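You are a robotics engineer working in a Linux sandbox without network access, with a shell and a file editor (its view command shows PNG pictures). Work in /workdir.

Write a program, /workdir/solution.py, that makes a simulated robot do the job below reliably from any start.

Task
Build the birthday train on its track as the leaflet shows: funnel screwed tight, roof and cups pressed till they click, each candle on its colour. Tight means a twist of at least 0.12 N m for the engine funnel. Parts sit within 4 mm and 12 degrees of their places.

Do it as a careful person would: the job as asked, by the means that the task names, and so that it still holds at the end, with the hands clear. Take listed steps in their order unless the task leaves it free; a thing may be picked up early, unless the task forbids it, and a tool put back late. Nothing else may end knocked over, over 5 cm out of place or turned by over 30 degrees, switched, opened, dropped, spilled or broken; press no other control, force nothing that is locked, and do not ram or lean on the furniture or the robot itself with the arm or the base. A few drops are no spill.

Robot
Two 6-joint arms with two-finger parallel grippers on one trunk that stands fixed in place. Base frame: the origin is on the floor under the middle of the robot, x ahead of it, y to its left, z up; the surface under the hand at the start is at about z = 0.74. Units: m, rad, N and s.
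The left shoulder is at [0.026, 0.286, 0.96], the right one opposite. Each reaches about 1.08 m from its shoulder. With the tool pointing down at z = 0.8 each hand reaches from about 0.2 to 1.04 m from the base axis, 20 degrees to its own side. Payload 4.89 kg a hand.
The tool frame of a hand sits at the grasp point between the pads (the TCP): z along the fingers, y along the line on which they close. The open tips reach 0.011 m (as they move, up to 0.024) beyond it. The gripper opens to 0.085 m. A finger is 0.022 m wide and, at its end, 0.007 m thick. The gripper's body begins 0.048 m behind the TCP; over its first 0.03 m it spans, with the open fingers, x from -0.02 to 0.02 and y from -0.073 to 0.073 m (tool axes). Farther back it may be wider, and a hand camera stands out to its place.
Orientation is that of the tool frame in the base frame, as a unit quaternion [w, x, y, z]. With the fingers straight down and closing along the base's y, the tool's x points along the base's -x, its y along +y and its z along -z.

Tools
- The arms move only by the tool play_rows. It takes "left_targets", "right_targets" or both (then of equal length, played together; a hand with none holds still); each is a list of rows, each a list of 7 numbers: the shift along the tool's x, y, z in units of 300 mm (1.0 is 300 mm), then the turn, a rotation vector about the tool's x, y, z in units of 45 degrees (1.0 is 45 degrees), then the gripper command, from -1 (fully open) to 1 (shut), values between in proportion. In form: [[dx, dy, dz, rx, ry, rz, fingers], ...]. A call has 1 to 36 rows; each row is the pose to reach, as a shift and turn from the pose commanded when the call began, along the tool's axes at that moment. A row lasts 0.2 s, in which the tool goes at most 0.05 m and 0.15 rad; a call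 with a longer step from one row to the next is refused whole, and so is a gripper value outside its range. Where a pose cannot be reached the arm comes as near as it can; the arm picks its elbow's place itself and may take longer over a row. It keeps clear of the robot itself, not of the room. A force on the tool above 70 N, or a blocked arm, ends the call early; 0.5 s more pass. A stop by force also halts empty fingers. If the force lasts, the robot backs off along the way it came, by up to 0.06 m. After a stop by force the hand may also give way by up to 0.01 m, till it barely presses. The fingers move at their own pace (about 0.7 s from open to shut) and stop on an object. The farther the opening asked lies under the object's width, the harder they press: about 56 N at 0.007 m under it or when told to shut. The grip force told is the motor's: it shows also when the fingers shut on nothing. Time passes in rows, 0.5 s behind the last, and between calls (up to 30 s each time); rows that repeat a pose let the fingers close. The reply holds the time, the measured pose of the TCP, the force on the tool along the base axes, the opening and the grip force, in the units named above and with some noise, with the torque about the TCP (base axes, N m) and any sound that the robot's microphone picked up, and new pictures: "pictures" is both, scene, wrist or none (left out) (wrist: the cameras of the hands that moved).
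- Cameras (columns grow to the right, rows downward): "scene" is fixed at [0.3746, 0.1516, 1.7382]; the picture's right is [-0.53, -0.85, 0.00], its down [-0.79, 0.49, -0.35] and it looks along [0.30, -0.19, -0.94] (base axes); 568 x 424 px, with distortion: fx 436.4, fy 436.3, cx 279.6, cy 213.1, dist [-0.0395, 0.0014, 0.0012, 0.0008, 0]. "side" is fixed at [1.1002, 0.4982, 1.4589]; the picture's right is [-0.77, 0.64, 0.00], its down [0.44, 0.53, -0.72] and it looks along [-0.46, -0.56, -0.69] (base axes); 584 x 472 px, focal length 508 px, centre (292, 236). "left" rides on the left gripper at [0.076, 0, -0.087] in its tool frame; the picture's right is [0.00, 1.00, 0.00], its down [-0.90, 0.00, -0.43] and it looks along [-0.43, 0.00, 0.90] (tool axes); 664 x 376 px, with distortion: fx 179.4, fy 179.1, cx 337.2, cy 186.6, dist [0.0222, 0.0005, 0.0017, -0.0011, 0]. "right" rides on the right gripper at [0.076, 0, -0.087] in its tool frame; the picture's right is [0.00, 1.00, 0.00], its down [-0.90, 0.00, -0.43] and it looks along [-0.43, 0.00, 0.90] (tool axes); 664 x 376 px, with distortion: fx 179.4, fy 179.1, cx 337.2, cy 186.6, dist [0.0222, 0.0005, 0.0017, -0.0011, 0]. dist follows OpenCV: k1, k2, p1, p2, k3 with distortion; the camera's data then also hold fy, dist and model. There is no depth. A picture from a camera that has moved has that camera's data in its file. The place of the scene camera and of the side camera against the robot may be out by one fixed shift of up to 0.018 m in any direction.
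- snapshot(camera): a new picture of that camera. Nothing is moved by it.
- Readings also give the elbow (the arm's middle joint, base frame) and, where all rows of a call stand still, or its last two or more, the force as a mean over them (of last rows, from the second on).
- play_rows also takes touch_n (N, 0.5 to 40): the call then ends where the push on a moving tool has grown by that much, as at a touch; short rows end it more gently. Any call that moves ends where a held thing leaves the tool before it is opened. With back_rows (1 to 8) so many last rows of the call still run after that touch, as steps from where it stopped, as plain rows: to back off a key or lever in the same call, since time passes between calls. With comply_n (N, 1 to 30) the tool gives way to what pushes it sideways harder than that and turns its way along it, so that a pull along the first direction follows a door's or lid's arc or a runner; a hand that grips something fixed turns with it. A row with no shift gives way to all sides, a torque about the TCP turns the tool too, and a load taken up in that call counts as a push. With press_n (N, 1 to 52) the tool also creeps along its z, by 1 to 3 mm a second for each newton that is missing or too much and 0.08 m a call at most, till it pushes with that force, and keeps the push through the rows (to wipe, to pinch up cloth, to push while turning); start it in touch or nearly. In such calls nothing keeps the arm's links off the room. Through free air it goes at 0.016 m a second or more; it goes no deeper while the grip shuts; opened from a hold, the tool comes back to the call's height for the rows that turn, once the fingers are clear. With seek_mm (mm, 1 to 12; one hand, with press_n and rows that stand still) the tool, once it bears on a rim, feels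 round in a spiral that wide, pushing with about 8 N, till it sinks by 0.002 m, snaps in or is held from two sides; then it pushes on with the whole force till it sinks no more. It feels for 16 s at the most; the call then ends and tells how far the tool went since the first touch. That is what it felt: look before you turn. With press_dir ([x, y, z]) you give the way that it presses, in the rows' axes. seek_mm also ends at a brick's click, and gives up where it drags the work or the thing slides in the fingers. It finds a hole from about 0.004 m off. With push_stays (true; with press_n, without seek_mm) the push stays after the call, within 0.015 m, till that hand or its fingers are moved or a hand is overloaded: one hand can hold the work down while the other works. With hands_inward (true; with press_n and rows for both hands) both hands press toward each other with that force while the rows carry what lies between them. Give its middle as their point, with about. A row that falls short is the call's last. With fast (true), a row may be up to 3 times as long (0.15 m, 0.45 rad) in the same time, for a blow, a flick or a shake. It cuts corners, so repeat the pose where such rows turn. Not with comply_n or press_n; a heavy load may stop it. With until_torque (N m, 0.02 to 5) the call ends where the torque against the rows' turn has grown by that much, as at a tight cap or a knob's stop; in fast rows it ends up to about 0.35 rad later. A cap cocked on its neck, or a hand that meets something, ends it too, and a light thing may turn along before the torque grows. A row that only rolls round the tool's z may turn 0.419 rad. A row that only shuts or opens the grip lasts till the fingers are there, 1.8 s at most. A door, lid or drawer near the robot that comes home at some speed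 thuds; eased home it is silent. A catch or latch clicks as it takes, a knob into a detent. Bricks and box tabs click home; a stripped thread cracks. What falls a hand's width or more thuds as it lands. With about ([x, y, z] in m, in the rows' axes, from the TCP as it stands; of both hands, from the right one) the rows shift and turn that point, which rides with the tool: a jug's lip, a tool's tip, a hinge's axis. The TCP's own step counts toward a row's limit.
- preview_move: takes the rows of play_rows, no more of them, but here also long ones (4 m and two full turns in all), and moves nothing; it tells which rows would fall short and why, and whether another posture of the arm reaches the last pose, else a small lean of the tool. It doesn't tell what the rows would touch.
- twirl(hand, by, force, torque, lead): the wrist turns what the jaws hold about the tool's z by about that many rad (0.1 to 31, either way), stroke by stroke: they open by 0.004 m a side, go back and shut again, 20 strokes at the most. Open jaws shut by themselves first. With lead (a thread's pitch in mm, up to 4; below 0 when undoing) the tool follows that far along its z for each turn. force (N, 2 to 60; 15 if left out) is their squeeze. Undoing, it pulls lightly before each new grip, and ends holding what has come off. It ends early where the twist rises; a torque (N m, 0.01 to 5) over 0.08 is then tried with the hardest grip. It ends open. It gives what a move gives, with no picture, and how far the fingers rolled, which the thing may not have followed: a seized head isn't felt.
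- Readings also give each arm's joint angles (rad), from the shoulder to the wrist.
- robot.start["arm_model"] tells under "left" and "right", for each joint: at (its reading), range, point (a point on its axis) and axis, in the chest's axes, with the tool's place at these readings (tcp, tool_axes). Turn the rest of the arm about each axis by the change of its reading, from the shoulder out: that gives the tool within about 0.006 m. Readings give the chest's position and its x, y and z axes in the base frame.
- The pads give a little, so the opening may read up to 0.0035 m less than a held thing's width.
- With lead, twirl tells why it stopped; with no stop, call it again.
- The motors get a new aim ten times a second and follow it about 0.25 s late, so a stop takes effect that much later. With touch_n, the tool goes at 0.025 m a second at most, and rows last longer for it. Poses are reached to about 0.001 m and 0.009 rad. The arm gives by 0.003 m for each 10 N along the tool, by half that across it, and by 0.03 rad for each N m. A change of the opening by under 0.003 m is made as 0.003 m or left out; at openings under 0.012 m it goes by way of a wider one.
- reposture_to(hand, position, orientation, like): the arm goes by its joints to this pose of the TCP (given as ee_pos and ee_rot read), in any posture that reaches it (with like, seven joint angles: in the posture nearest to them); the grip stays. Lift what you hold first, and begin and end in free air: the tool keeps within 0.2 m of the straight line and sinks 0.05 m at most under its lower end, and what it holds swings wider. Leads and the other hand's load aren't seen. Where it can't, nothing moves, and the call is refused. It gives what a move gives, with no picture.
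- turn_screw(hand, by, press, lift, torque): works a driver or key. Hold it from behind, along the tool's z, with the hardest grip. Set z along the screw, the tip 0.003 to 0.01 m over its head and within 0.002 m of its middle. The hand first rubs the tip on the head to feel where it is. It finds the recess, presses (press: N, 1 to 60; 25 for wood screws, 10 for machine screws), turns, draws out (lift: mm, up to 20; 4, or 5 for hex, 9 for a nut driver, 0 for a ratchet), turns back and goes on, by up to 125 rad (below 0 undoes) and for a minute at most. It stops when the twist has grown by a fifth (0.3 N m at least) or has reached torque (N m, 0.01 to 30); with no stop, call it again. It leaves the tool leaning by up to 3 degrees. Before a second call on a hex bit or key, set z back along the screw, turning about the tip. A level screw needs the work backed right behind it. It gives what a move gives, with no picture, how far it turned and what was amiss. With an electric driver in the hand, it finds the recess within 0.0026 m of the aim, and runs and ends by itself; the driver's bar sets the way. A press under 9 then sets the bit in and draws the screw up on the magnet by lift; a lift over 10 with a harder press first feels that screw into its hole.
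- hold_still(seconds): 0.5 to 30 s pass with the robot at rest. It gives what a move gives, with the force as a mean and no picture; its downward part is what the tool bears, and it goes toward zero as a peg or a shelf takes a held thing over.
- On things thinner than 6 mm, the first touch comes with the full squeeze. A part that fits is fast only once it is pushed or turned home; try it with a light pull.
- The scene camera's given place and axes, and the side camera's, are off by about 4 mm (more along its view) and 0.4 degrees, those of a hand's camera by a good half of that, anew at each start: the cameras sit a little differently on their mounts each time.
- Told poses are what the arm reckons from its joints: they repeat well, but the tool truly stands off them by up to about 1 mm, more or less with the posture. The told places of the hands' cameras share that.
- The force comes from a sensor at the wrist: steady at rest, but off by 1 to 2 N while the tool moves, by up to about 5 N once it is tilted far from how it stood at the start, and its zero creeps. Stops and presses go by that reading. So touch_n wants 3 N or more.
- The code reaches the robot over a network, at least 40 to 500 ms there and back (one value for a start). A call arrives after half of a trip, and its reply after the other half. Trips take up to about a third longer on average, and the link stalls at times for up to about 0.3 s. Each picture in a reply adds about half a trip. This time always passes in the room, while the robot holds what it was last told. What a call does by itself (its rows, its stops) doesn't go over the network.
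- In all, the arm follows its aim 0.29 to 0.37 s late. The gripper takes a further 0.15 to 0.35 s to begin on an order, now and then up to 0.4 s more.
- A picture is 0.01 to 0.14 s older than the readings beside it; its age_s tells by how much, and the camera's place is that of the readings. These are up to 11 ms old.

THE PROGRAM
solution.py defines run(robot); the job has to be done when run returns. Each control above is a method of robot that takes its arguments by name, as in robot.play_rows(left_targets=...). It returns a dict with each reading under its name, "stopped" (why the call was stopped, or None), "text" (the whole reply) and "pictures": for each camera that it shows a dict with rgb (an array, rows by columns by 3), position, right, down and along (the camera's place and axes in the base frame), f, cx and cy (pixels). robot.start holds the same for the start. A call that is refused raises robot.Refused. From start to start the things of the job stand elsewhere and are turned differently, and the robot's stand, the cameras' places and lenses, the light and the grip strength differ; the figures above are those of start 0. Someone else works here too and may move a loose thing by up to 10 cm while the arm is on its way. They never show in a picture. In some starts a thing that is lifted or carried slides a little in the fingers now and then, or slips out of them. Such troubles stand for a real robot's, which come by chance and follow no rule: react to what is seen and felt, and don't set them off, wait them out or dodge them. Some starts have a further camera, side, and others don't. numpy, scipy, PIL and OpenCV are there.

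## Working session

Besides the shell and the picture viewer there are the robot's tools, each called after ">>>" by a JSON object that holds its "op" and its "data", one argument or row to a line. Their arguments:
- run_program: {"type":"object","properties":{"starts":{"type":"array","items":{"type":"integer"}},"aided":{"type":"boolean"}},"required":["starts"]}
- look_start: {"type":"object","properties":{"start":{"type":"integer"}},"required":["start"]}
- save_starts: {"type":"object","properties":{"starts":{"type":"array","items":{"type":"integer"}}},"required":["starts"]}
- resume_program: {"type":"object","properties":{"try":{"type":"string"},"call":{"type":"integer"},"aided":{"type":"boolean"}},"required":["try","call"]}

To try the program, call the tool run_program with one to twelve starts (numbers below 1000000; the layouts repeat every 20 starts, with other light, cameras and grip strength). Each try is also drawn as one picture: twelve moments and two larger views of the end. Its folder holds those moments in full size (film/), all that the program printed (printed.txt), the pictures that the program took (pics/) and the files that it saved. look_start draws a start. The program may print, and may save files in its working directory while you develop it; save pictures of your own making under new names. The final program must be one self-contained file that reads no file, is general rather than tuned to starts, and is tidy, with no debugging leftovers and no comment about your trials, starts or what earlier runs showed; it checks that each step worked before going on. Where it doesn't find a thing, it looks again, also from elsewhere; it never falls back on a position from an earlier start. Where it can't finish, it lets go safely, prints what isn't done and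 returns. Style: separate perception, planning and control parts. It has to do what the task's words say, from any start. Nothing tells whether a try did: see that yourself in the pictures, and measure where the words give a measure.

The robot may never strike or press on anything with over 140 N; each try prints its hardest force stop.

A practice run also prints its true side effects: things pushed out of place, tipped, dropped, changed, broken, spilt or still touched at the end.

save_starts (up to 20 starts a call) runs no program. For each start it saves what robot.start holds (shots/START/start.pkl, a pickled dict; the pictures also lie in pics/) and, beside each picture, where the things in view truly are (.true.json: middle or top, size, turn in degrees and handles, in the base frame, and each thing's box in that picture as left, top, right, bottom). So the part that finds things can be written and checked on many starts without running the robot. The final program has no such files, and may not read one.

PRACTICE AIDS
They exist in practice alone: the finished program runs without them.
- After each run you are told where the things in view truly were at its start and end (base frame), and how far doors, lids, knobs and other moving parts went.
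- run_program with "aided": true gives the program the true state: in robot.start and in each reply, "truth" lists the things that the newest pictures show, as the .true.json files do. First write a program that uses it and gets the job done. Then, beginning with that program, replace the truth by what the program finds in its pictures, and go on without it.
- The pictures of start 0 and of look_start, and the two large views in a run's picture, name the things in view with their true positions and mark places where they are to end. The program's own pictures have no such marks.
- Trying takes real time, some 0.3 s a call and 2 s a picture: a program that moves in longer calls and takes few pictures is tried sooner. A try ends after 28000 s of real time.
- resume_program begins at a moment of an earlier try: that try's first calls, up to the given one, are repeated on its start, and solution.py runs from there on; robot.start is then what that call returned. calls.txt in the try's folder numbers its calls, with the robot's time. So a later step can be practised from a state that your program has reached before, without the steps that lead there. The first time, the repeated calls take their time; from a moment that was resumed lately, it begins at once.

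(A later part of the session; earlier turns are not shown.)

```bash
cd /workdir; cat src/c_vision.py src/d_fitting.py
```

```text
# =============================================================================
# Perception: pictures, colours and model fitting
# =============================================================================

# Hue (degrees) with its tolerance, then the ranges of saturation and of brightness;
# colours are taken relative to the grey table top.
COLOURS = {
    "red": (356, 10, 0.50, 1.00, 0.25, 1.70),
    "pink": (328, 12, 0.28, 0.70, 0.55, 1.90),
    "purple": (268, 14, 0.35, 0.85, 0.35, 1.60),
    "blue": (212, 10, 0.45, 1.00, 0.25, 1.50),
    "teal": (177, 10, 0.45, 1.00, 0.25, 1.40),
    "green": (132, 14, 0.33, 1.00, 0.25, 1.30),
    "yellow": (46, 5, 0.65, 1.00, 0.50, 1.90),
    "brass": (41, 11, 0.55, 1.00, 0.25, 1.80),
    "orange": (25, 5, 0.72, 1.00, 0.45, 1.90),
    "wood": (34, 6, 0.36, 0.72, 0.35, 1.70),
    "groove": (34, 7, 0.36, 0.80, 0.15, 1.30),
    "maple": (40, 7, 0.25, 0.62, 0.40, 1.70),
    "paper": (0, 180, 0.00, 0.18, 0.65, 2.20),
    "print": (0, 180, 0.33, 1.00, 0.10, 1.60),
    "cream": (50, 25, 0.08, 0.35, 0.60, 1.90),
    "white": (0, 180, 0.00, 0.22, 0.70, 2.20),
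    "steel": (0, 180, 0.00, 0.30, 0.40, 1.70),
    "black": (0, 180, 0.00, 0.30, 0.00, 0.50),
    "table": (0, 180, 0.00, 0.14, 0.55, 1.30),
    HOLE: (0, 180, 0.00, 1.00, 0.00, 0.50),
}
PALE = ("paper", "cream", "white", "steel", HOLE)
IN_SHADOW = np.array([1, 1, 1, 1.1, 0.35, 1])
TABLE_AREA = (0.25, -0.70), (1.20, 0.60)
EDGE_NOISE = 1.0


def to_hsv(rgb):
    hsv = cv2.cvtColor(np.ascontiguousarray(rgb, np.float32).reshape(-1, 1, 3), cv2.COLOR_RGB2HSV)
    return hsv.reshape(rgb.shape)


def likeness(hsv, limits):
    """How well colours fit rows of COLOURS, from 0 to 1."""
    hue, tolerance, s0, s1, v0, v1 = np.moveaxis(np.asarray(limits, np.float32), -1, 0)
    h, s, v = np.moveaxis(hsv, -1, 0)
    chroma = s * v
    miss = (np.maximum(np.abs(wrap(h - hue, 360)) - tolerance, 0) / (3 + 1 / (chroma + 0.05))) ** 2
    miss += (np.maximum(np.maximum(s0 - s, s - s1), 0) / (0.05 + 0.02 / (v + 0.05))) ** 2
    miss += (np.maximum(np.maximum(v0 - v, v - v1), 0) / 0.07) ** 2
    return np.exp(-miss / 2)


def limits_of(materials):
    names, index = np.unique(materials, return_inverse=True)
    return np.array([COLOURS[name or "table"] for name in names], np.float32)[index]


class View:
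    """A picture with its camera; `blockers` are (solid, pose) pairs that ride in front of it."""

    def __init__(self, picture, camera, blockers=()):
        self.camera, self.blockers = camera, list(blockers)
        self.focal = np.array([picture["f"], picture.get("fy", picture["f"])], float)
        self.middle = np.array([picture["cx"], picture["cy"]], float)
        self.dist = np.array(picture.get("dist", np.zeros(5)), float)
        rgb = np.asarray(picture["rgb"], np.float32)
        self.size = np.array(rgb.shape[1::-1])
        self.rgb = rgb / self.table_colour(rgb)
        self.maps = {}

    def table_colour(self, rgb):
        """The commonest light grey among the pixels that look at the table top."""
        pixels = np.mgrid[0:self.size[0]:6, 0:self.size[1]:6].reshape(2, -1).T
        colours = cv2.blur(rgb, (5, 5))[pixels[:, 1], pixels[:, 0]]
        rays = self.rays(pixels)
        spots = self.on_level(pixels, TABLE_Z)
        grey = (np.ptp(colours, axis=1) < 0.25 * colours.max(1)) & (colours.max(1) > 60)
        on_table = grey & (rays[:, 2] < -0.6) & (np.abs(spots[:, :2] - (0.7, 0)) < 0.5).all(1)
        return np.median(colours[on_table if on_table.sum() > 50 else grey | ~grey.any()], axis=0)

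    def project(self, points):
        local = apply(inverse(self.camera), points)
        xy = np.clip(local[..., :2] / np.maximum(local[..., 2:], 1e-4), -3, 3)
        x, y = xy[..., 0], xy[..., 1]
        k1, k2, p1, p2, k3 = self.dist
        r2 = x * x + y * y
        radial = 1 + r2 * (k1 + r2 * (k2 + r2 * k3))
        bent = np.stack([x * radial + 2 * p1 * x * y + p2 * (r2 + 2 * x * x),
                         y * radial + p1 * (r2 + 2 * y * y) + 2 * p2 * x * y], -1)
        return bent * self.focal + self.middle

    def rays(self, pixels):
        flat = (np.asarray(pixels, float).reshape(-1, 1, 2) - self.middle) / self.focal
        xy = cv2.undistortPoints(flat, np.eye(3), self.dist).reshape(-1, 2)
        return unit(np.column_stack([xy, np.ones(len(xy))])) @ self.camera[:3, :3].T

    def on_level(self, pixels, z):
        rays = self.rays(pixels)
        return self.camera[:3, 3] + rays * ((z - self.camera[2, 3]) / np.minimum(rays[:, 2:], -1e-3))

    def contains(self, pixels, margin=3):
        return ((pixels > margin) & (pixels < self.size - 1 - margin)).all(-1)

    def sample(self, image, pixels):
        grid = pixels.reshape(len(pixels), -1, 2).astype(np.float32)
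        values = cv2.remap(image, grid, None, cv2.INTER_LINEAR, borderMode=cv2.BORDER_REPLICATE)
        return values.reshape(pixels.shape[:-1] + image.shape[2:])

    def colour_map(self, material):
        if "hsv" not in self.maps:
            self.maps["hsv"] = to_hsv(cv2.GaussianBlur(self.rgb, (0, 0), 0.7))
        if material not in self.maps:
            self.maps[material] = likeness(self.maps["hsv"], COLOURS[material]).astype(np.float32)
        return self.maps[material]

    def cast(self, solid, T, rays):
        return solid.cast(apply(inverse(T), self.camera[:3, 3]), rays @ T[:3, :3])

    def first_hit(self, things, rays):
        """Distance and material of the nearest of several (solid, pose) pairs along each ray."""
        depth, material = np.full(len(rays), np.inf), np.full(len(rays), "", "U8")
        for solid, T in things:
            d, m, _ = self.cast(solid, T, rays)
            material = np.where(d < depth, m, material)
            depth = np.minimum(depth, d)
        return depth, material


@dataclass
class Edges:
    """Points on the edges of a solid that a view should show, with the materials on both sides."""
    points: np.ndarray
    across: np.ndarray
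    sides: np.ndarray


def visible_edges(view, solid, T, others=(), focus=None, most=300, clear=1.8):
    eye = apply(inverse(T), view.camera[:3, 3])
    facing = [((eye - solid.starts) * n).sum(1) > 0 for n in (solid.left, solid.right)]
    index = np.flatnonzero((facing[0] != facing[1]) | (solid.sharp & (facing[0] | solid.edge_of_hole)))
    a, b = solid.starts[index], solid.ends[index]
    length = np.linalg.norm(view.project(apply(T, a)) - view.project(apply(T, b)), axis=1)
    length = np.minimum(length, 60 + np.minimum(length, 600) / 4)
    marks = np.arange(0.5, length.sum(), max(1.5, length.sum() / (3 * most)))
    ends = np.cumsum(length)
    k = np.searchsorted(ends, marks)
    share = 1 - (ends[k] - marks) / length[k]
    points = a[k] + share[:, None] * (b - a)[k]
    pixels = view.project(apply(T, points))
    along = unit(view.project(apply(T, points + 0.1 * MM * unit(b - a)[k])) - pixels)
    across = along[:, ::-1] * (1, -1)
    wanted = focus is None or np.linalg.norm(apply(T, points) - focus, axis=1) < 0.11
    keep = np.flatnonzero(view.contains(pixels, 6) & wanted & ((apply(T, points) - view.camera[:3, 3]) @ view.camera[:3, 2] > 0.05))
    if not len(keep):
        return Edges(points[keep], across[keep], np.zeros((0, 2), "U8"))
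    steps = np.array([-clear, -0.3, 0.3, clear])
    rays = view.rays(pixels[keep, None] + steps[:, None] * across[keep, None])
    depth, material, normal = view.cast(solid, T, rays)
    other_depth, other_material = view.first_hit(list(others) + view.blockers, rays)
    distance = np.linalg.norm(points[keep] - eye, axis=1)[:, None]
    hidden = (other_depth.reshape(-1, 4) < distance - 1.5 * MM).any(1)
    behind = other_depth < depth - 1.5 * MM
    material = np.where(behind, other_material, material).reshape(-1, 4)
    normal = np.where(behind[:, None], 0, normal).reshape(-1, 4, 3)
    in_front = (depth.reshape(-1, 4)[:, 1:3] > 0.99 * distance).any(1)
    agree = (normal[:, :-1] * normal[:, 1:]).sum(2)
    crease = (agree[:, 1] < 0.85) & (agree[:, [0, 2]] > 0.9).all(1) & (material[:, 1] != HOLE)
    clean = (material[:, 0] == material[:, 1]) & (material[:, 2] == material[:, 3])
    good = in_front & ~hidden & clean & ((material[:, 1] != material[:, 2]) | crease)
    keep = keep[good]
    return Edges(points[keep], across[keep], material[good, 1:3])


def find_edges(view, edges, T, span):
    """Where the picture shows each edge point, searched across it, and the weight of that find."""
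    pixels = view.project(apply(T, edges.points))
    steps = np.arange(-span - 2, span + 2.01, 0.5)
    line = pixels[:, None] + steps[:, None] * edges.across[:, None]
    along = edges.across[:, None, ::-1] * (0.8, -0.8)
    profile = sum(view.sample(view.rgb, line + k * along) for k in (-1, 0, 1)) / 3
    profile = cv2.GaussianBlur(profile, (5, 1), 1.0)
    contrast = np.linalg.norm(profile[:, 5:-3] - profile[:, 3:-5], axis=2)
    hsv = to_hsv(profile)
    beside = hsv[:, :-8], hsv[:, 8:]
    limits = [limits_of(edges.sides[:, k])[:, None] * IN_SHADOW for k in (0, 1)]
    score = contrast * np.exp(-(steps[4:-4] / span) ** 2)
    for k in (0, 1):
        fits = likeness(beside[k], limits[k])
        unknown = (edges.sides[:, k] == "")[:, None]
        score *= 0.02 + np.where(unknown, np.maximum(fits, 1 - likeness(beside[k], limits[1 - k])), fits)
        shaded = np.isin(edges.sides[:, k], (HOLE, "groove"))[:, None]
        score *= ~shaded | (beside[k][..., 2] < beside[1 - k][..., 2])
    peak = (contrast[:, 1:-1] >= contrast[:, :-2]) & (contrast[:, 1:-1] > contrast[:, 2:])
    score = score[:, 1:-1] * peak
    best = score.argmax(1)
    rows = np.arange(len(best))
    before, top, after = (contrast[rows, best + k] for k in range(3))
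    offset = steps[5:-5][best] + 0.25 * np.clip((after - before) / (2 * top - before - after + 1e-9), -1, 1)
    strength = score[rows, best] * np.exp((offset / span) ** 2)
    weight = strength ** 2 / (strength ** 2 + 0.1 ** 2)
    weight *= np.where(edges.sides[:, 0] == edges.sides[:, 1], 0.4, 1.0)
    return pixels + offset[:, None] * edges.across, weight


def edge_equations(view, edges, T, about, span):
    """How far the found edges lie off the model's, with the rates for the thing and for the camera."""
    found, weight = find_edges(view, edges, T, span)
    points = apply(T, edges.points)
    pixels = view.project(points[:, None] + np.vstack([np.zeros(3), 0.01 * MM * np.eye(3)]))
    miss = ((found - pixels[:, 0]) * edges.across).sum(1)
    rate = ((pixels[:, 1:] - pixels[:, :1]) * edges.across[:, None]).sum(2) / (0.01 * MM)
    by_thing = np.hstack([rate, np.cross(points - about, rate)])
    by_camera = -np.hstack([rate, np.cross(points - view.camera[:3, 3], rate)]) @ np.kron(np.eye(2), view.camera[:3, :3])
    return miss, weight / (1 + (4 * miss / span) ** 2) ** 2, by_thing, by_camera


@dataclass
class Body:
    """Solids that move as one, each with its pose in the body, and how well the pose is known."""
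    members: list
    pose: np.ndarray
    spread: np.ndarray
    axes: np.ndarray = field(default_factory=lambda: np.eye(3))
    focus: np.ndarray = None
    confirmed: np.ndarray = None
    expected: np.ndarray = None

    @property
    def match(self):
        """The share of its outline that the views confirm."""
        return self.confirmed.sum() / (self.expected.sum() + 5)

    @property
    def is_refuted(self):
        """Whether any view speaks against it; what a view hardly shows is not refuted."""
        return (self.confirmed < 0.33 * (self.expected - 25)).any()

    def placed(self):
        return [(solid, self.pose @ T) for solid, T in self.members]


def spread(shift_mm, height_mm, tilt_deg, yaw_deg):
    return np.array([shift_mm * MM] * 2 + [height_mm * MM] + [tilt_deg * DEG] * 2 + [yaw_deg * DEG])


def fit_bodies(views, bodies, others, spans=(6, 4, 3, 2.5), camera_spread=None):
    """Move the bodies until their edges meet those in the views; may also find the camera's error."""
    priors = [np.kron(np.eye(2), b.axes) @ np.diag(b.spread ** -2.0) @ np.kron(np.eye(2), b.axes.T) for b in bodies]
    priors.append(np.diag((np.full(6, 1e-9) if camera_spread is None else camera_spread) ** -2.0))
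    prior, state = block_diag(*priors), np.zeros(6 * len(priors))
    first_poses, first_cameras = [b.pose for b in bodies], [v.camera for v in views]
    pivots = [apply(b.pose, b.members[0][0].centre) if b.focus is None else b.focus for b in bodies]
    for span in spans:
        sightings = list(body_edges(views, bodies, others))
        for _ in range(2):
            normal, slope = prior.copy(), -prior @ state
            hits = np.zeros((len(bodies), len(views), 2))
            for b, v, T, edges in sightings:
                miss, weight, by_thing, by_camera = edge_equations(views[v], edges, bodies[b].pose @ T, pivots[b], span)
                index = np.r_[6 * b:6 * b + 6, -6:0]
                rates = np.hstack([by_thing, by_camera])
                normal[np.ix_(index, index)] += rates.T @ (rates * weight[:, None]) / EDGE_NOISE ** 2
                slope[index] += rates.T @ (weight * miss) / EDGE_NOISE ** 2
                outline = edges.sides[:, 0] != edges.sides[:, 1]
                tolerance = np.maximum(0.9, 0.6 * MM * np.linalg.norm(by_thing[:, :3], axis=1))
                hits[b, v] += (outline & (weight > 0.03) & (np.abs(miss) < tolerance)).sum(), outline.sum()
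            state = state + np.linalg.solve(normal, slope)
            for b, body in enumerate(bodies):
                body.pose = nudged(first_poses[b], state[6 * b:6 * b + 6], pivots[b])
                body.confirmed, body.expected = hits[b].T
            error = pose(state[-6:-3], turn(state[-3:]))
            for view, camera in zip(views, first_cameras):
                view.camera = camera @ error
    return error


def best_fit(views, guesses, others):
    """Fit several guesses at one body, each by itself; returns the one that matches best."""
    for body in guesses:
        fit_bodies(views, [body], others)
    return max(guesses, key=lambda body: body.match)


def body_edges(views, bodies, others):
    placed = [member for body in bodies for member in body.placed()]
    count = itertools.count()
    for b, body in enumerate(bodies):
        for solid, T in body.members:
            k = next(count)
            for v, view in enumerate(views):
                edges = visible_edges(view, solid, body.pose @ T, placed[:k] + placed[k + 1:] + list(others), body.focus)
                if len(edges.points) > 3:
                    yield b, v, T, edges


class Pattern:
    """Points that a view shows of a solid, and points just round it, to be scored at nearby poses.

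    With `alone`, points count only where no other thing could account for the colour.
    """

    def __init__(self, view, solid, T, others=(), cells=26, alone=False):
        self.view, self.pose, self.centre = view, T, apply(T, solid.centre)
        self.groups, self.visible, self.area = [], 0.0, 0.0
        corners = view.project(apply(T, solid.vertices))
        low, high = corners.min(0), corners.max(0)
        if (high < 0).any() or (low > view.size).any() or (high - low > 2 * view.size.max()).any():
            return
        step = max(np.sqrt(np.prod(high - low)) / cells, 0.9)
        rim = max(2, round(2.5 / step))
        grid = np.stack(np.meshgrid(*(np.arange(a - rim * step, b + (rim + 1) * step, step) for a, b in zip(low, high))), -1)
        pixels = grid.reshape(-1, 2)
        rays = view.rays(pixels)
        depth, material, _ = view.cast(solid, T, rays)
        inside = np.isfinite(depth)
        if not inside.any():
            return
        other_depth, other_material = view.first_hit(list(others) + view.blockers, rays)
        shown = inside & view.contains(pixels) & (np.isinf(other_depth) if alone else other_depth > depth - 2 * MM)
        self.visible, self.area = shown.sum() / inside.sum(), shown.sum() * step ** 2
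        gap, nearest = distance_transform_edt(~inside.reshape(grid.shape[:2]), return_indices=True)
        nearest, gap = np.ravel_multi_index(nearest, grid.shape[:2]).ravel(), gap.ravel()
        plain = np.isinf(other_depth) if alone else (other_material != material[nearest]) & (other_depth > depth[nearest])
        around = (gap > 1.2 / step) & (gap <= rim) & plain & view.contains(pixels) & shown[nearest]
        points = view.camera[:3, 3] + rays * depth[nearest, None]
        for name in np.unique(material[shown]):
            self.groups.append((name, points[shown & (material == name)],
                                points[around & (material[nearest] == name) & (name not in PALE)]))

    def scores(self, moves):
        """The score, up to 1, after each of some (shift, turn) moves."""
        total, weights, spill, around = np.zeros(len(moves)), 1e-9, np.zeros(len(moves)), 5
        turns = Rotation.from_rotvec(moves[:, 3:]).as_matrix()
        for name, inner, outer in self.groups:
            points = (np.vstack([inner, outer]) - self.centre) @ turns.transpose(0, 2, 1) + self.centre + moves[:, None, :3]
            fits = self.view.sample(self.view.colour_map(name), self.view.project(points))
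            weight = len(inner) ** 0.5 * (0.4 if name in PALE else 1)
            total, weights = total + weight * fits[:, :len(inner)].mean(1), weights + weight
            spill, around = spill + fits[:, len(inner):].sum(1), around + len(outer)
        return total / weights - 0.7 * spill / around

    def score(self):
        return self.scores(np.zeros((1, 6)))[0]

    def climb(self, steps, rounds):
        """The best (score, view, pose) found by trying all sums of the given steps, ever finer."""
        trials = np.array(list(itertools.product((0, -1, 1), repeat=len(steps)))) @ steps
        move, best = np.zeros(6), 0.0
        for _ in range(rounds):
            scores = self.scores(move + trials)
            k = scores.argmax()
            move, best = move + trials[k], scores[k]
            if k == 0:
                trials = trials / 2
        return best, self.view, nudged(self.pose, move, self.centre)


def sliding_steps(shift, angle):
    return np.array([[shift, 0, 0, 0, 0, 0], [0, shift, 0, 0, 0, 0], [0, 0, 0, 0, 0, angle]])


def best_match(solid, guesses, others):
    """The best (score, view, pose) of a solid on the table, from rough (view, pose) guesses."""
    steps = sliding_steps(min(solid.radius / 4, 0.02), 8 * DEG)
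    found = [(0.0, view, T) for view, T in guesses]
    for keep, rounds, scale, cells in ((len(found), 3, 1, 18), (10, 8, 0.6, 26), (4, 8, 0.25, 34)):
        free = (Pattern(view, solid, T, others, cells, alone=True) for _, view, T in found
                if rounds == 3 or not touches(solid, raised(T, 1 * MM), others, -5 * MM))
        found = [p.climb(scale * steps, rounds) for p in itertools.islice(free, keep) if p.visible > 0.5]
        found.sort(key=lambda match: -match[0])
    return found[0] if found else (0.0, None, None)


def blobs(view, kind, others):
    """Spots on the table where an unexplained patch of a kind's colour is about as large as it."""
    mask = (view.colour_map(kind.colour) > 0.45).astype(np.uint8)
    mask = cv2.morphologyEx(mask, cv2.MORPH_CLOSE, np.ones((3, 3), np.uint8))
    rows, columns = np.nonzero(mask[::2, ::2])
    if not len(rows):
        return []
    pixels = 2 * np.column_stack([columns, rows])
    level = TABLE_Z + (kind.solid.high - kind.solid.low).min() / 2
    free = on_table(view.on_level(pixels, level))
    if free.any():
        free[free] = np.isinf(view.first_hit(list(others) + view.blockers, view.rays(pixels[free]))[0])
    mask = np.zeros_like(mask[::2, ::2])
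    mask[rows[free], columns[free]] = 1
    _, _, stats, centres = cv2.connectedComponentsWithStats(mask)
    spots = []
    for area, centre in zip(4 * stats[1:, cv2.CC_STAT_AREA], 2 * centres[1:]):
        spot = view.on_level(centre[None], level)[0]
        sight = spot - view.camera[:3, 3]
        scale = view.focal[0] / (sight @ view.camera[:3, 2])
        if 0.08 < area / (np.median(kind.solid.high - kind.solid.low) * 2 * kind.solid.radius * scale ** 2) < 3:
            spots.append(spot)
    return spots


def on_table(points):
    return ((points[..., :2] > TABLE_AREA[0]) & (points[..., :2] < TABLE_AREA[1])).all(-1)


def poses_at(kind, rest, spot):
    """A kind in one of its resting poses with its middle over a spot, at all headings."""
    turns = kind.turns if abs(rest[2, 2]) > 0.99 else 1
    for yaw in np.arange(0, 360 / turns, 22.5) * DEG:
        T = pose((0, 0, TABLE_Z), turn_z(yaw)) @ rest
        yield shifted(T, (spot - apply(T, kind.solid.centre)) * (1, 1, 0))
```

```bash
cd /workdir; cat src/e_world.py src/g_control.py
```

```text
# =============================================================================
# Perception: the things on the table
# =============================================================================

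FOUND, PRESENT = 0.58, 0.42
MATCHED, WELL_MATCHED = 0.42, 0.62
ON_TABLE, IN_HOLE, ANYHOW = spread(5, 0.6, 0.4, 6), spread(3, 0.6, 0.3, 4), spread(6, 6, 12, 12)
ROUGHLY, IN_SEAT = spread(8, 0.6, 0.1, 6), spread(2, 1.5, 3, 5)
CAMERA_SPREAD = np.repeat([2.5 * MM, 0.3 * DEG], 3)
STEADY_GRIP = np.array([0.4 * MM, 0.3 * MM, 0.4 * MM, 0.4 * DEG, 0.5 * DEG, 0.4 * DEG])
SLIPPED_GRIP = np.array([0.4 * MM, 0.3 * MM, 3 * MM, 1 * DEG, 8 * DEG, 0.5 * DEG])


class Thing:
    """One thing; its pose is kept relative to its `base`, which is a thing, a hand or None."""

    def __init__(self, name, kind):
        self.name, self.kind, self.solid = name, kind, kind.solid
        self.base = self.local = self.last_seen = None
        self.firm = False

    @property
    def pose(self):
        return self.local if self.base is None else self.base.pose @ self.local

    @property
    def known(self):
        return self.local is not None and (self.base is None or self.base.known)

    @property
    def middle(self):
        return apply(self.pose, self.solid.centre)

    def put(self, T, base=None):
        self.base, self.local = base, T if base is None else inverse(base.pose) @ T

    def forget(self):
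        if self.known:
            self.last_seen = self.middle
        self.base = self.local = None

    def body(self, T, uncertainty, *frame):
        return Body([(self.solid, np.eye(4))], T, uncertainty, *frame)


class World:
    """All things of the kit, and where they are believed to be."""

    def __init__(self):
        self.track, self.leaflet = Thing("track", TRACK), Thing("leaflet", LEAFLET)
        self.chassis, self.boiler, self.cab = Thing("chassis", CHASSIS), Thing("boiler", BOILER), Thing("cab", CAB)
        self.roof, self.funnel = Thing("roof", ROOF), Thing("funnel", FUNNEL)
        self.wagons = {colour: Thing(f"{colour} wagon", kind) for colour, kind in WAGONS.items()}
        self.candles = {colour: Thing(f"{colour} candle", kind) for colour, kind in CANDLES.items()}
        self.cups = [Thing(f"cup {k + 1}", CUP) for k in range(4)]
        self.figures = {"orange": Thing("sun", SUN), "green": Thing("number", NUMBER)}
        self.racks = {Thing("candle rack", CANDLE_RACK): (list(self.candles.values()), CANDLE_HOLES),
                      Thing("figure rack", FIGURE_RACK): (list(self.figures.values()), FIGURE_HOLES)}
        self.things = [self.track, self.leaflet, *self.racks, self.chassis, *self.wagons.values(), self.boiler,
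                       self.cab, self.roof, *self.figures.values(), *self.candles.values(), *self.cups, self.funnel]

    def solids(self, *without):
        return [(t.solid, t.pose) for t in self.things if t.known and t not in without]

    def missing(self):
        return [t for t in self.things if not t.known]

    def firm_group(self, thing):
        """The lowest thing that this one is firmly joined to, and all that is firm on that."""
        while thing.firm:
            thing = thing.base
        group = [thing]
        for member in group:
            group += [t for t in self.things if t.firm and t.base is member]
        return group

    def find_missing(self, views, fallen=False):
        """Search the views for all unknown things, large ones first."""
        for thing in self.things:
            if thing is self.leaflet:
                if self.track.known and not thing.known:
                    self.find_leaflet(views)
            elif thing.local is None:
                self.find_in_rack(thing, views) or self.find_on_table(thing, views, fallen)

    def find_on_table(self, thing, views, fallen):
        kind, others = thing.kind, self.solids(thing)
        rests = kind.rests if fallen else kind.rests[:1]
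        guesses = [(view, T) for view in views for spot in blobs(view, kind, others)
                   for rest in rests for T in poses_at(kind, rest, spot)]
        score, _, T = best_match(thing.solid, guesses, others)
        if score > (PRESENT if thing in self.racks else FOUND):
            thing.put(T)
        return thing.known

    def find_in_rack(self, thing, views):
        for rack, (contents, holes) in self.racks.items():
            if thing in contents and rack.known:
                poses = [rack.pose @ pose(np.array(hole) * MM, turn_z(yaw)) for hole in holes for yaw in (0, np.pi)]
                patterns = [Pattern(view, thing.solid, T, self.solids(thing)) for view in views for T in poses]
                climbs = [(p.climb(sliding_steps(3 * MM, 0)[:2], 4)[0], p.pose) for p in patterns if p.visible > 0.4]
                score, T = max(climbs, key=lambda pair: pair[0], default=(0.0, None))
                if score > FOUND:
                    thing.put(T, rack)
                    return True
        return False

    def find_leaflet(self, views):
        """The leaflet stands somewhere behind the track and faces it."""
        guesses = [self.track.pose @ pose((x * MM, y * MM, 0), turn_z(yaw * DEG))
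                   for x in range(-160, 161, 40) for y in (80, 130, 180) for yaw in (-10, 0, 10)]
        view = max(views, key=lambda v: Pattern(v, LEAFLET_PRINTS, guesses[len(guesses) // 2]).area)
        score, _, T = best_match(LEAFLET_PRINTS, [(view, T) for T in guesses], self.solids())
        if score > FOUND:
            self.leaflet.put(T)

    def read_leaflet(self, view):
        """The wagons' and the figures' colours from front to rear, or None if they are not clear."""
        T = Pattern(view, LEAFLET_PRINTS, self.leaflet.pose).climb(sliding_steps(6 * MM, 2 * DEG), 12)[2]
        body = Body([(LEAFLET_PRINTS, np.eye(4))], T, spread(8, 1, 0.3, 3))
        fit_bodies([view], [body], self.solids(self.leaflet), spans=(9, 6, 4))
        window = np.mgrid[-8:9:2, -4:5:2].reshape(2, -1).T
        orders = []
        for colours, spots in ((self.wagons, LEAFLET_WAGONS), (self.figures, LEAFLET_FIGURES)):
            pixels = view.project(apply(body.pose, np.array([on_leaflet(window + spot) for spot in spots]) * MM))
            share = {colour: view.sample(view.colour_map(colour), pixels).mean(1) for colour in colours}
            ranked = sorted((sum(share[c][k] for k, c in enumerate(order)), order)
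                            for order in itertools.permutations(colours))
            if ranked[-1][0] - ranked[-2][0] < 0.15:
                return None
            orders.append(ranked[-1][1])
        self.leaflet.put(body.pose)
        return orders

    def refresh(self, view):
        """Forget the loose things that a view shows to be gone, and search it for them."""
        gone = []
        for thing in self.things:
            if thing.known and thing.base is None and thing is not self.leaflet:
                pattern = Pattern(view, thing.solid, thing.pose, self.solids(thing), 18)
                if pattern.visible > 0.6 and pattern.area > 120:
                    if pattern.climb(sliding_steps(3 * MM, 4 * DEG), 3)[0] < PRESENT:
                        gone.append((thing, thing.pose))
        for thing, old_pose in gone:
            thing.forget()
            if not self.find_on_table(thing, [view], False):
                thing.put(old_pose)

    def camera_error(self, thing, views):
        """The error of the camera that took views from all round a thing, or None if the thing is not seen."""
        body = thing.body(thing.pose, ROUGHLY)
        error = fit_bodies(views, [body], self.solids(thing), (12, 8, 5, 3, 2.5), CAMERA_SPREAD)
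        if body.match < MATCHED:
            return None
        thing.put(body.pose)
        return error

    def measure(self, things, views, uncertainty, focus=None):
        """Fit things, each with what is firm on it, to the views; tells whether the first one matched."""
        groups = [self.firm_group(thing) for thing in things]
        bodies = [Body([(t.solid, inverse(g[0].pose) @ t.pose) for t in g], g[0].pose, uncertainty,
                       focus=focus if g[0] is self.track else None) for g in groups]
        fit_bodies(views, bodies, self.solids(*itertools.chain(*groups)))
        if bodies[0].match < MATCHED:
            return False
        for group, body in zip(groups, bodies):
            if body.match > 0.33:
                group[0].put(body.pose, group[0].base)
        return True

    def measure_loose(self, thing, views):
        """Measure a thing that is only roughly known; it may lean, or face the other way."""
        if thing.base in self.racks:
            self.measure_loose(thing.base, views)
        others, upright = self.solids(thing), IN_HOLE if thing.base else ON_TABLE
        steps = sliding_steps(2 * MM, 3 * DEG) if thing.base else sliding_steps(4 * MM, 6 * DEG)
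        facings = [thing.pose] + [thing.pose @ pose(rotation=turn_z(np.pi))] * (thing.kind.turns == 1)
        likely = [thing.pose] + [Pattern(views[-1], thing.solid, T, others).climb(steps, 8)[2] for T in facings]
        around = [shifted(likely[1], (x, y, 0)) for x, y in arc((0, 0), 5 * MM, 0, 300, 6)]
        body = best_fit(views, [thing.body(T, upright) for T in likely], others)
        if body.match < WELL_MATCHED:
            body = best_fit(views, [thing.body(T, upright) for T in [body.pose] + around], others)
        if body.match < WELL_MATCHED:
            leaning = best_fit(views, [thing.body(T, ANYHOW) for T in [body.pose] + likely], others)
            body = leaning if leaning.match > body.match + 0.1 else body
        seen = body.match > MATCHED and not body.is_refuted
        if seen:
            thing.put(body.pose, thing.base)
        return seen

    def measure_held(self, part, view, pivot):
        """Measure how a part sits between the pads; it may have slid down, or swung about their `pivot`."""
        hand, others = part.base, self.solids(part)
        view.blockers = view.blockers[:1]
        y = hand.pose[:3, 1]
        z = unit(UP - y * y[2])
        axes, arm = np.column_stack([np.cross(y, z), y, z]), part.middle - pivot
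        steps = np.array([[*(2 * MM * z), 0, 0, 0], [*np.cross(4 * DEG * y, arm), *(4 * DEG * y)]])
        steady = best_fit([view], [part.body(part.pose, STEADY_GRIP, axes, pivot)], others)
        guesses = [part.pose, Pattern(view, part.solid, part.pose, others).climb(steps, 12)[2]]
        if steady.match < WELL_MATCHED:
            guesses += [nudged(part.pose, np.r_[-slide * MM * z, swing * DEG * y], pivot)
                        for slide, swing in ((4, 0), (8, 0), (0, 8), (0, -8))]
        slipped = best_fit([view], [part.body(T, SLIPPED_GRIP, axes, pivot) for T in guesses], others)
        body = slipped if slipped.match > max(steady.match + 0.1, MATCHED) else steady
        log("inhand", hand, part, [steady, slipped], body, view, self)
        if not body.is_refuted:
            part.put(body.pose, hand)
        view.blockers.append((part.solid, part.pose))
        return not body.is_refuted

    def sits(self, part, views):
        """Whether the views show a part where it is believed to sit on its base, which is measured anew."""
        if part.base:
            self.measure([part.base], views, IN_HOLE, part.middle)
        group = self.firm_group(part)
        body = Body([(t.solid, inverse(part.pose) @ t.pose) for t in group], part.pose, IN_SEAT)
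        fit_bodies(views, [body], self.solids(*group), (9, 6, 4, 2.5))
        log("placed", part, body, views, self)
        distance = np.linalg.norm(apply(body.pose, part.solid.centre) - part.middle)
        angle = np.linalg.norm(rotvec_of(inverse(part.pose) @ body.pose) * (1, 1, part.kind.turns != ROUND))
        return not body.is_refuted and distance < 3.5 * MM and angle < 8 * DEG


# =============================================================================
# Control: one hand
# =============================================================================

CLEAR_Z = TABLE_Z + 0.14


def tool_of(reading, side):
    w, x, y, z = reading[f"{side}_ee_rot"]
    return pose(reading[f"{side}_ee_pos"], Rotation.from_quat([x, y, z, w]).as_matrix())


def camera_of(picture):
    u, _, vt = np.linalg.svd(np.column_stack([picture["right"], picture["down"], picture["along"]]))
    return pose(picture["position"], u @ vt)


class Link:
    """The connection to the robot, its newest readings, and whether a click was heard."""

    def __init__(self, robot):
        self.robot, self.reading, self.clicked = robot, robot.start, False

    def call(self, name, **arguments):
        try:
            self.reading = getattr(self.robot, name)(**arguments)
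        except self.robot.Refused as refusal:
            raise Setback(f"the robot refused {name}: {refusal}") from refusal
        self.clicked |= bool(re.search("heard.*(snap|click)", self.reading["text"]))
        return self.reading


class Hand:
    """One arm with its gripper and camera."""
    known = True

    def __init__(self, link, side):
        start = link.reading
        self.link, self.side = link, side
        self.arm = Arm(start["arm_model"][side], pose(start["chest position"], np.array(start["chest axes"]).T))
        self.mount = inverse(self.pose) @ camera_of(start["pictures"][side])
        self.told_mount = self.mount[:3, :3]
        self.home = self.arm.tool_pose((0.42, np.copysign(0.52, self.arm.base[1]), TABLE_Z + 0.33))
        self.asked_gap, self.load = FULL_GAP, None

    @property
    def pose(self):
        return tool_of(self.link.reading, self.side)

    @property
    def gap(self):
        return self.link.reading[f"{self.side}_finger_gap"]

    @property
    def force(self):
        return np.array(self.link.reading[f"{self.side}_force"])

    @property
    def spread(self):
        """The widest that the fingers are or are about to be."""
        return max(self.gap, self.asked_gap)

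    @property
    def shape(self):
        return hand_shape(round(self.spread / MM))

    @property
    def is_gripping(self):
        return self.gap > self.asked_gap + 2 * MM

    def over(self, part, tool, room=0.02):
        """The tool pose over `tool` at which the fingertips are clear of a part."""
        return self.arm.within_reach(backed(tool, highest(part.solid, part.pose) + room - lowest(self.shape, tool)))

    def is_above(self, T):
        return abs(T[2, 1]) < 0.8 and is_within(self.pose, backed(T, self.pose[2, 3] - T[2, 3]), 0.025, 12 * DEG)

    def play(self, poses, **options):
        """Go through tool poses in one call; tells why it stopped early, if it did."""
        steps = inverse(self.pose) @ np.array(poses)
        fingers = float(np.clip(1 - 2 * self.asked_gap / FULL_GAP, -1, 1))
        rows = [[*(T[:3, 3] / 0.3).tolist(), *(rotvec_of(T) / (45 * DEG)).tolist(), fingers] for T in steps]
        stopped = self.link.call("play_rows", **{f"{self.side}_targets": rows}, **options)["stopped"]
        if self.load and not self.is_gripping:
            raise Setback(f"the {self.load.name} slipped out of the fingers")
        return stopped

    def follow(self, corners, look=False):
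        """Go from corner to corner through free air; may end with a picture, which it returns."""
        fast = self.load is None
        rows, last = [], self.pose
        for corner in corners:
            across = np.linalg.norm((corner - last)[:2, 3]) > 0.03 or not is_within(last, corner, np.inf, 0.3)
            limits = (0.09, 0.3) if fast and across else (0.045, 0.135)
            if not is_within(last, corner, 0.2 * MM, 0.1 * DEG):
                rows += thinned([last] + self.arm.between(last, corner, 6 * MM), *limits)
                rows += rows[-1:]
                last = corner
        rows += [rows[-1] if rows else last] * (look or not rows)
        while rows:
            count = next((k for k, T in enumerate(rows) if k == 36 or not is_within(self.pose, T, np.inf, 2.6)), len(rows))
            chunk, rows = rows[:count], rows[count:]
            stopped = self.play(chunk, fast=fast, pictures="wrist" if look and not rows else "none")
            if stopped:
                raise Setback(f"the {self.side} hand was stopped: {stopped}")
        return self.view() if look else None

    def rise(self):
        self.follow([self.arm.within_reach(raised(self.pose, max(CLEAR_Z + 5 * MM - self.pose[2, 3], 0)))])

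    def move(self, goal):
        """A short move, corrected until the hand stands at the goal."""
        for _ in range(2):
            if not is_within(self.pose, goal, 0.4 * MM, 0.3 * DEG):
                self.follow([goal])

    def feel(self, goal, step, force):
        """Move straight until the goal or a touch; tells whether something was touched."""
        rows = line(self.pose, goal, step)
        return any(self.play(rows[k:k + 36], touch_n=force) for k in range(0, len(rows), 36))

    def press(self, force, direction=-UP, **options):
        """Push with a force for a moment."""
        self.play([self.pose] * 5, press_n=force, press_dir=(unit(direction) @ self.pose[:3, :3]).tolist(), **options)

    def twirl(self, angle, lead, torque):
        """Turn a part on its thread; tells how far the fingers rolled, and whether the torque was reached."""
        text = self.link.call("twirl", hand=self.side, by=angle, force=20, torque=torque, lead=lead)["text"]
        self.asked_gap = self.gap
        rolled = re.search(r"fingers rolled: (-?[\d.]+)", text)
        return float(rolled[1]) if rolled else 0.0, "torque asked" in text

    def set_gap(self, gap):
        if abs(gap - self.asked_gap) > 0.5 * MM:
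            self.asked_gap = gap
            self.play([self.pose])

    def view(self):
        picture = self.link.reading["pictures"][self.side]
        tool = pose(self.pose[:3, 3], camera_of(picture)[:3, :3] @ self.told_mount.T)
        view = View(picture, tool @ self.mount, [(finger_shapes(round(self.gap / MM)), tool)])
        if self.load:
            view.blockers.append((self.load.solid, self.load.pose))
        return view

    def facing(self, target, direction, roll, distance, angle=10 * DEG):
        """The tool pose from which the camera sees a point, `angle` off the tool's axis toward the fingers."""
        T = self.arm.tool_pose(target - 0.1 * direction, direction, roll)
        sight = self.mount[:3, 3] + distance * np.array([-np.sin(angle), 0, np.cos(angle)])
        return self.arm.tool_pose(target - T[:3, :3] @ sight, direction, self.arm.slack_and_roll(T)[1])


def is_within(A, B, distance, angle):
    return np.linalg.norm((A - B)[:3, 3]) <= distance and (A[:3, :3] * B[:3, :3]).sum() >= 1 + 2 * np.cos(angle)


def thinned(path, distance, angle):
    """The fewest poses of a dense path (its start left out) whose steps keep within limits."""
    kept = [path[0]]
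    for T, following in zip(path[1:], path[2:]):
        if not is_within(kept[-1], following, distance, angle):
            kept.append(T)
    return kept[1:] + path[-1:]


def line(A, B, step):
    """Poses from A (left out) straight to B."""
    shift, spin = (B - A)[:3, 3], rotvec_of(inverse(A) @ B)
    count = 1 + int(max(np.linalg.norm(shift) / step, np.linalg.norm(spin) / 0.13))
    return [pose(A[:3, 3] + s * shift, A[:3, :3] @ turn(s * spin)) for s in np.linspace(0, 1, count + 1)[1:]]
```

```bash
cd /workdir; cat src/h_job.py
```

```text
# =============================================================================
# Control: both hands
# =============================================================================

class Crew:
    """The two hands, moved so that they keep clear of the things and of each other."""

    def __init__(self, link, world):
        self.world = world
        self.hands = [Hand(link, side) for side in ("left", "right")]

    def obstacles(self, hand):
        return self.world.solids(hand.load) + [(h.shape, h.pose) for h in self.hands if h is not hand]

    def is_clear(self, hand, T, margin=15 * MM):
        return hand.arm.is_clear(T, hand.spread, self.obstacles(hand), margin, hand.load, margin)

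    def nearest_hand(self, point):
        return max(self.hands, key=lambda hand: hand.arm.wrist(point, -UP)[0])

    def go(self, hand, goal, look=False):
        return hand.follow(hand.arm.route(hand.pose, goal, hand.spread, self.obstacles(hand), hand.load), look)

    def park(self, *but):
        for hand in self.hands:
            if hand not in but and not is_within(hand.pose, hand.home, 0.02, 0.3):
                self.go(hand, hand.home)

    def bring(self, hand, T, look=False):
        """Move one hand to a pose, with the other one out of its way."""
        self.park(hand)
        return self.go(hand, T, look)

    def look_at(self, target, hand=None, tilt=0.0, roll=0.0, distance=0.17):
        """A picture of a point, from as near as there is room; the tool tilts away from its camera."""
        hand = hand or self.nearest_hand(target)
        self.park(hand)
        if not hand.load:
            hand.asked_gap = FULL_GAP
        direction = hand.arm.tool_pose(target, -UP, roll)[:3, :3] @ (-np.sin(tilt), 0, np.cos(tilt))
        for extra, back in sorted(itertools.product(np.arange(0, 0.3, 0.02), np.arange(0, 0.2, 0.04)), key=sum):
            T = hand.facing(target - (back, 0, 0), direction, roll, distance + extra)
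            if self.is_clear(hand, T, 30 * MM):
                return self.go(hand, T, look=True)
        raise Setback("there is no room to look")

    def look_from_high(self, hand, x, y, tilt=0.0, roll=0.0):
        hand.asked_gap = FULL_GAP
        T = hand.arm.tool_pose((x, y, TABLE_Z + 0.31), turn([0, -tilt * DEG, 0]) @ -UP, roll)
        return self.bring(hand, T, look=True)

    def two_views(self, hand, hover, variant=0, shift=(0, 0, 0)):
        """Pictures from beside a hover pose and from the pose itself, where the hand then stays."""
        self.park(hand)
        offsets = np.roll([(-50, 45, 0), (-50, -45, 0), (-70, 0, 0), (0, 60, 0), (0, -60, 0), (50, 0, 0)], -variant, 0)
        asides = (raised(shifted(hover, hover[:3, :3] @ offset * (MM, MM, 0) + shift), height)
                  for height in (0.015, 0.04, 0.07, 0.1) for offset in offsets)
        aside = itertools.islice((T for T in asides if self.is_clear(hand, T)), 1)
        return [self.go(hand, T, look=True) for T in [*aside, hover]]


# =============================================================================
# Control: looking round
# =============================================================================

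SURVEY = {"left": [(0.5, 0.22, 0), (0.82, 0.3, 0), (0.72, -0.05, 20)], "right": [(0.5, -0.27, 0), (0.82, -0.35, 0)]}
CALIBRATION = (0, -2.3, 0.17), (30 * DEG, -1.1, 0.15), (0, 0, 0.26), (30 * DEG, 1.1, 0.15), (0, 2.3, 0.17)


class Scout:
    """Takes the pictures from which the world is learnt."""

    def __init__(self, crew, world):
        self.crew, self.world = crew, world

    def survey(self):
        """Find all things, and calibrate the cameras."""
        crew, world = self.crew, self.world
        views = {hand: [crew.look_from_high(hand, *place) for place in SURVEY[hand.side]] for hand in crew.hands}
        world.find_missing(sum(views.values(), []))
        log("survey", world)
        if world.missing():
            self.search(world.missing())
        if not (world.track.known and world.leaflet.known):
            raise Setback("the track or the leaflet cannot be found")
        for hand in crew.hands[::-1]:
            error = self.calibrate(hand)
            for view in views[hand]:
                view.camera = view.camera @ error
        for thing in world.things:
            if thing.known and thing is not world.leaflet:
                world.measure([thing], sum(views.values(), []), ROUGHLY)

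    def calibrate(self, hand):
        """Correct how the camera sits on the hand, from pictures all round a vehicle; returns the correction."""
        vehicles = [t for t in [self.world.chassis, *self.world.wagons.values()] if t.known]
        vehicles.sort(key=lambda t: np.linalg.norm(t.middle[:2] - (0.55, 0.3 * hand.arm.base[1])))
        for vehicle in vehicles:
            views = [self.crew.look_at(vehicle.middle, hand, *way) for way in CALIBRATION]
            error = self.world.camera_error(vehicle, views)
            log("calibrate", hand, vehicle, views, error)
            if error is not None:
                hand.mount = hand.mount @ error
                return error
            self.world.refresh(views[-1])
        raise Setback(f"the {hand.side} camera cannot be calibrated")

    def read_leaflet(self):
        target = apply(self.world.leaflet.pose, on_leaflet([(260, 50)])[0] * MM)
        for distance in (0.22, 0.17, 0.27):
            view = self.crew.look_at(target, tilt=35 * DEG, distance=distance)
            orders = self.world.read_leaflet(view)
            log("leaflet", view, orders, self.world)
            if orders:
                return orders
        raise Setback("the leaflet cannot be read")

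    def search(self, things, near=None):
        """Look for lost things, first near a point, then all over the table."""
        crew = self.crew
        nearby = (crew.look_at(near, roll=roll, distance=0.27) for roll in (0, 2.2, -2.2) if near is not None)
        all_over = (crew.look_from_high(crew.nearest_hand(np.array([x, y, 1.0])), x, y, 0, roll)
                    for roll in (0, 2.4) for x in (0.48, 0.68, 0.86) for y in (0.38, 0.12, -0.15, -0.42))
        for view in itertools.chain(nearby, all_over):
            self.world.refresh(view)
            self.world.find_missing([view], fallen=True)
            log("search", self.world, things, view)
            if all(thing.known for thing in things):
                return

    def look_at_seat(self, step):
        """Look whether a part is at its seat, and how it sits there."""
        part = step.part
        part.put(step.goal(), step.base)
        views = [self.crew.look_at(part.middle, roll=roll) for roll in (-0.8, 0.8)]
        step.seated = self.world.sits(part, views) and step.finish != "screw"
        if not step.seated and not self.world.measure_loose(part, views):
            part.forget()

    def find_again(self, step):
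        """Look for the part of a step that went wrong, first where it was last."""
        part = step.part
        part.forget()
        step.seated = False
        near = part.last_seen
        if near is not None and np.linalg.norm((near - step.goal()[:3, 3])[:2]) < 0.04:
            self.look_at_seat(step)
        if not part.known:
            self.search([part], near if near is None else near * (1, 1, 0) + TABLE_Z * UP)
        if not part.known:
            raise Setback(f"the {part.name} is not to be seen")

    def inspect(self, steps):
        """Look along the finished train; returns the steps whose parts are not in their places."""
        world = self.world
        spots = apply(world.track.pose, np.array([(x, 20, 50) for x in (60, 220, 370)]) * MM)
        views = [self.crew.look_at(spot, distance=0.2) for spot in spots]
        log("inspect", world, steps, views)
        loose = [step for step in steps if not step.part.firm]
        for step in loose:
            step.part.put(step.base.pose @ step.seat, step.base)
        doubtful = [step for step in loose if not world.sits(step.part, views)]
        for step in doubtful:
            self.look_at_seat(step)
        return [step for step in doubtful if not step.seated]


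# =============================================================================
# Control: the job
# =============================================================================

ATTEMPTS = 6
FUNNEL_TWIST, FUNNEL_PITCH, FUNNEL_LEAST_TURN = 0.2, 1.0, 10.0


def persist(action, remedy):
    """Do something; after a setback, apply the remedy and try again."""
    for attempt in range(ATTEMPTS):
        try:
            if attempt:
                remedy()
            return action()
        except Setback as setback:
            print(f"Setback: {setback}")
            log("setback")
    raise Setback("too many setbacks")


class Builder:
    """Carries out the steps of the leaflet."""

    def __init__(self, robot):
        self.link, self.world = Link(robot), World()
        self.crew = Crew(self.link, self.world)
        self.scout = Scout(self.crew, self.world)
        self.planner = Planner(self.world, self.crew.hands)
        self.steps, self.taken_from = [], None

    def build(self):
        self.steps = persist(self.prepare, self.let_go)
        self.work_through()
        for step in persist(lambda: self.scout.inspect(self.steps), self.let_go):
            step.done = False
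        self.work_through()

    def prepare(self):
        self.scout.survey()
        return steps_of(self.world, *self.scout.read_leaflet())

    def work_through(self):
        for step in self.steps:
            log("begin", self)
            if not step.done:
                persist(functools.partial(self.carry_out, step), functools.partial(self.recover, step))

    def carry_out(self, step):
        part = step.part
        if not part.known:
            self.scout.find_again(step)
        for _ in range(4):
            if not step.seated:
                transfer = self.approach(step)
                self.take(transfer)
                self.deliver(transfer)
        if not step.seated:
            raise Setback(f"the {part.name} gets no nearer to its place")
        if step.finish == "click" and not self.link.clicked:
            self.press_home(part)
        part.firm, step.done = step.finish != "rest", True

    def recover(self, step):
        self.let_go()
        if not step.part.firm:
            self.scout.find_again(step)

    def let_go(self):
        """Lift the hands clear, and put back what they still hold."""
        for hand in self.crew.hands:
            if hand.load and hand.is_gripping:
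                hand.rise()
                T = self.taken_from @ inverse(hand.load.local)
                self.crew.bring(hand, raised(T, 0.035))
                hand.feel(raised(T, -8 * MM), 2.5 * MM, 4)
            if hand.load:
                hand.load.put(hand.load.pose)
                hand.load = None
            if hand.pose[2, 3] < CLEAR_Z:
                hand.set_gap(min(max(hand.gap + 8 * MM, hand.asked_gap), FULL_GAP))
                hand.rise()

    def withdraw(self):
        persist(self.let_go, lambda: None)
        persist(self.crew.park, self.let_go)

    def approach(self, step):
        """Hover over the part and measure it from close by; returns the transfer to make from there."""
        part, world = step.part, self.world
        if any(thing.base is part for thing in world.things):
            raise Setback(f"the {part.name} cannot be moved with parts on it")
        transfer = self.planner.plan(step)
        for variant in range(4):
            hand, spot = transfer.hand, part.middle
            hand.asked_gap = transfer.pick.opening
            views = self.crew.two_views(hand, hand.over(part, transfer.pick.tool), variant)
            world.refresh(views[-1])
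            seen = world.measure_loose(part, views)
            log("pick", part, views, seen, world)
            if not seen and np.linalg.norm(part.middle - spot) < 5 * MM:
                raise Setback(f"the {part.name} is not where it was")
            transfer = self.planner.plan(step)
            if seen and transfer.hand is hand and hand.is_above(transfer.pick.tool):
                return transfer
        raise Setback(f"the {part.name} cannot be approached")

    def take(self, transfer):
        hand, hold, part = transfer.hand, transfer.pick, transfer.step.part
        hand.asked_gap = hold.opening
        hand.follow([hand.over(part, hold.tool, 8 * MM)])
        if hand.feel(hold.tool, 5 * MM, 6):
            raise Setback(f"the fingers met something on the way to the {part.name}")
        hand.set_gap(max(transfer.grasp.width - 9 * MM, 0))
        log("grip", hand, transfer)
        if abs(hand.gap - transfer.grasp.width) > 2.5 * MM:
            raise Setback(f"the {part.name} is not between the fingers")
        across = hand.pose[:3, 1]
        part.put(shifted(hold.part, across * (across @ (hand.pose - hold.tool)[:3, 3])), hand)
        hand.load, self.taken_from = part, hold.part
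        hand.follow([raised(hand.pose, hold.lift)])
        self.link.clicked = False

    def deliver(self, transfer):
        """Put the held part in its place, let go, and check that it sits."""
        step, hand = transfer.step, transfer.hand
        part, turned = step.part, inverse(step.goal()) @ transfer.place.part

        def seated():
            return step.goal() @ turned @ inverse(part.local)

        for attempt in range(3):
            if self.aim(transfer, raised(seated(), transfer.place.lift), attempt):
                hand.move(raised(seated(), transfer.place.lift - 9 * MM))
                if self.insert(hand, step, seated(), 3 + 2 * attempt) and (step.finish != "screw" or self.screw(hand)):
                    break
                hand.follow([raised(seated(), transfer.place.lift)])
            else:
                self.world.refresh(self.crew.look_at(step.goal()[:3, 3], hand, distance=0.27))
        else:
            raise Setback(f"the {part.name} does not go in")
        hand.load = None
        part.put(step.goal() @ turned, step.base)
        step.seated = part.firm = step.finish == "screw" or (step.finish == "click" and self.link.clicked)
        hand.set_gap(transfer.place.opening)
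        view = hand.follow([hand.over(part, hand.pose)], look=True)
        step.seated = part.firm or self.world.sits(part, [view])
        if not step.seated:
            raise Setback(f"the {part.name} does not sit in its place")

    def aim(self, transfer, hover, variant):
        """Hover over the seat, and measure it and the part in the fingers; tells whether the seat was seen."""
        step, hand, world = transfer.step, transfer.hand, self.world
        if step.base:
            views = self.crew.two_views(hand, hover, variant, -0.05 * step.goal()[:3, 0] * bool(step.ahead))
        else:
            views = [self.crew.bring(hand, hover, look=True)]
        if not world.measure_held(step.part, views[-1], apply(hand.pose, transfer.grasp.pivot)):
            raise Setback(f"the {step.part.name} does not sit well in the fingers")
        seen = not step.base or world.measure(step.references, views, ON_TABLE, step.goal()[:3, 3])
        log("target", step, views, seen, world)
        return seen

    def insert(self, hand, step, seated, seek_mm):
        """Lower the part until it sits, feeling for the hole if it catches; tells whether it sits."""
        def height():
            return hand.pose[2, 3] - seated[2, 3]

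        remedies = [{}, {"seek_mm": seek_mm}] if step.base and not step.part.kind.coupling else []
        while True:
            before = height()
            hand.feel(raised(seated, -step.play), 2.5 * MM, 5)
            log("felt", hand, seated)
            stuck = height() > before - 1.5 * MM
            if height() < step.play or (stuck and not remedies):
                return height() < step.play
            if stuck:
                hand.press(8, **remedies.pop(0))
                log("sought", hand, seated)

    def press_home(self, part):
        """Press on a part with shut fingers, ever harder, until it clicks."""
        hand, touch = self.planner.pressing(part)
        hand.set_gap(0)
        self.crew.bring(hand, raised(touch, 8 * MM))
        hand.move(raised(touch, 8 * MM))
        hand.feel(raised(touch, -3 * MM), 2.5 * MM, 4)
        log("felt", hand, touch)
        direction = -UP
        for force in (12, 20, 28, 36, 44, 52):
            if not self.link.clicked:
                hand.press(force, direction)
                log("pressed", hand, touch)
                direction = direction + 0.5 * hand.force * (1, 1, 0) / force
        hand.follow([raised(touch, 15 * MM)])
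        if not self.link.clicked:
            raise Setback(f"the {part.name} does not click")

    def screw(self, hand):
        """Screw the held part on; tells whether it came tight. If it jams early or never grips, it is undone."""
        total = 0.0
        for _ in range(3):
            rolled, tight = hand.twirl(28, FUNNEL_PITCH, FUNNEL_TWIST)
            log("twirled", hand, hand.pose)
            total += rolled
            if tight:
                break
        if tight and total > FUNNEL_LEAST_TURN:
            return True
        hand.twirl(-25, -FUNNEL_PITCH, 2 * FUNNEL_TWIST)
        hand.set_gap(hand.load.kind.grips[0].width * MM - 9 * MM)
        return False


def run(robot):
    builder = Builder(robot)
    for stage in (builder.build, builder.withdraw):
        try:
            stage()
        except Setback as setback:
            print(f"Giving up: {setback}")
    undone = [step.part.name for step in builder.steps if not step.done] if builder.steps else ["the whole train"]
    print(f"Not done: {', '.join(undone)}" if undone else "Done: the train is built")
```

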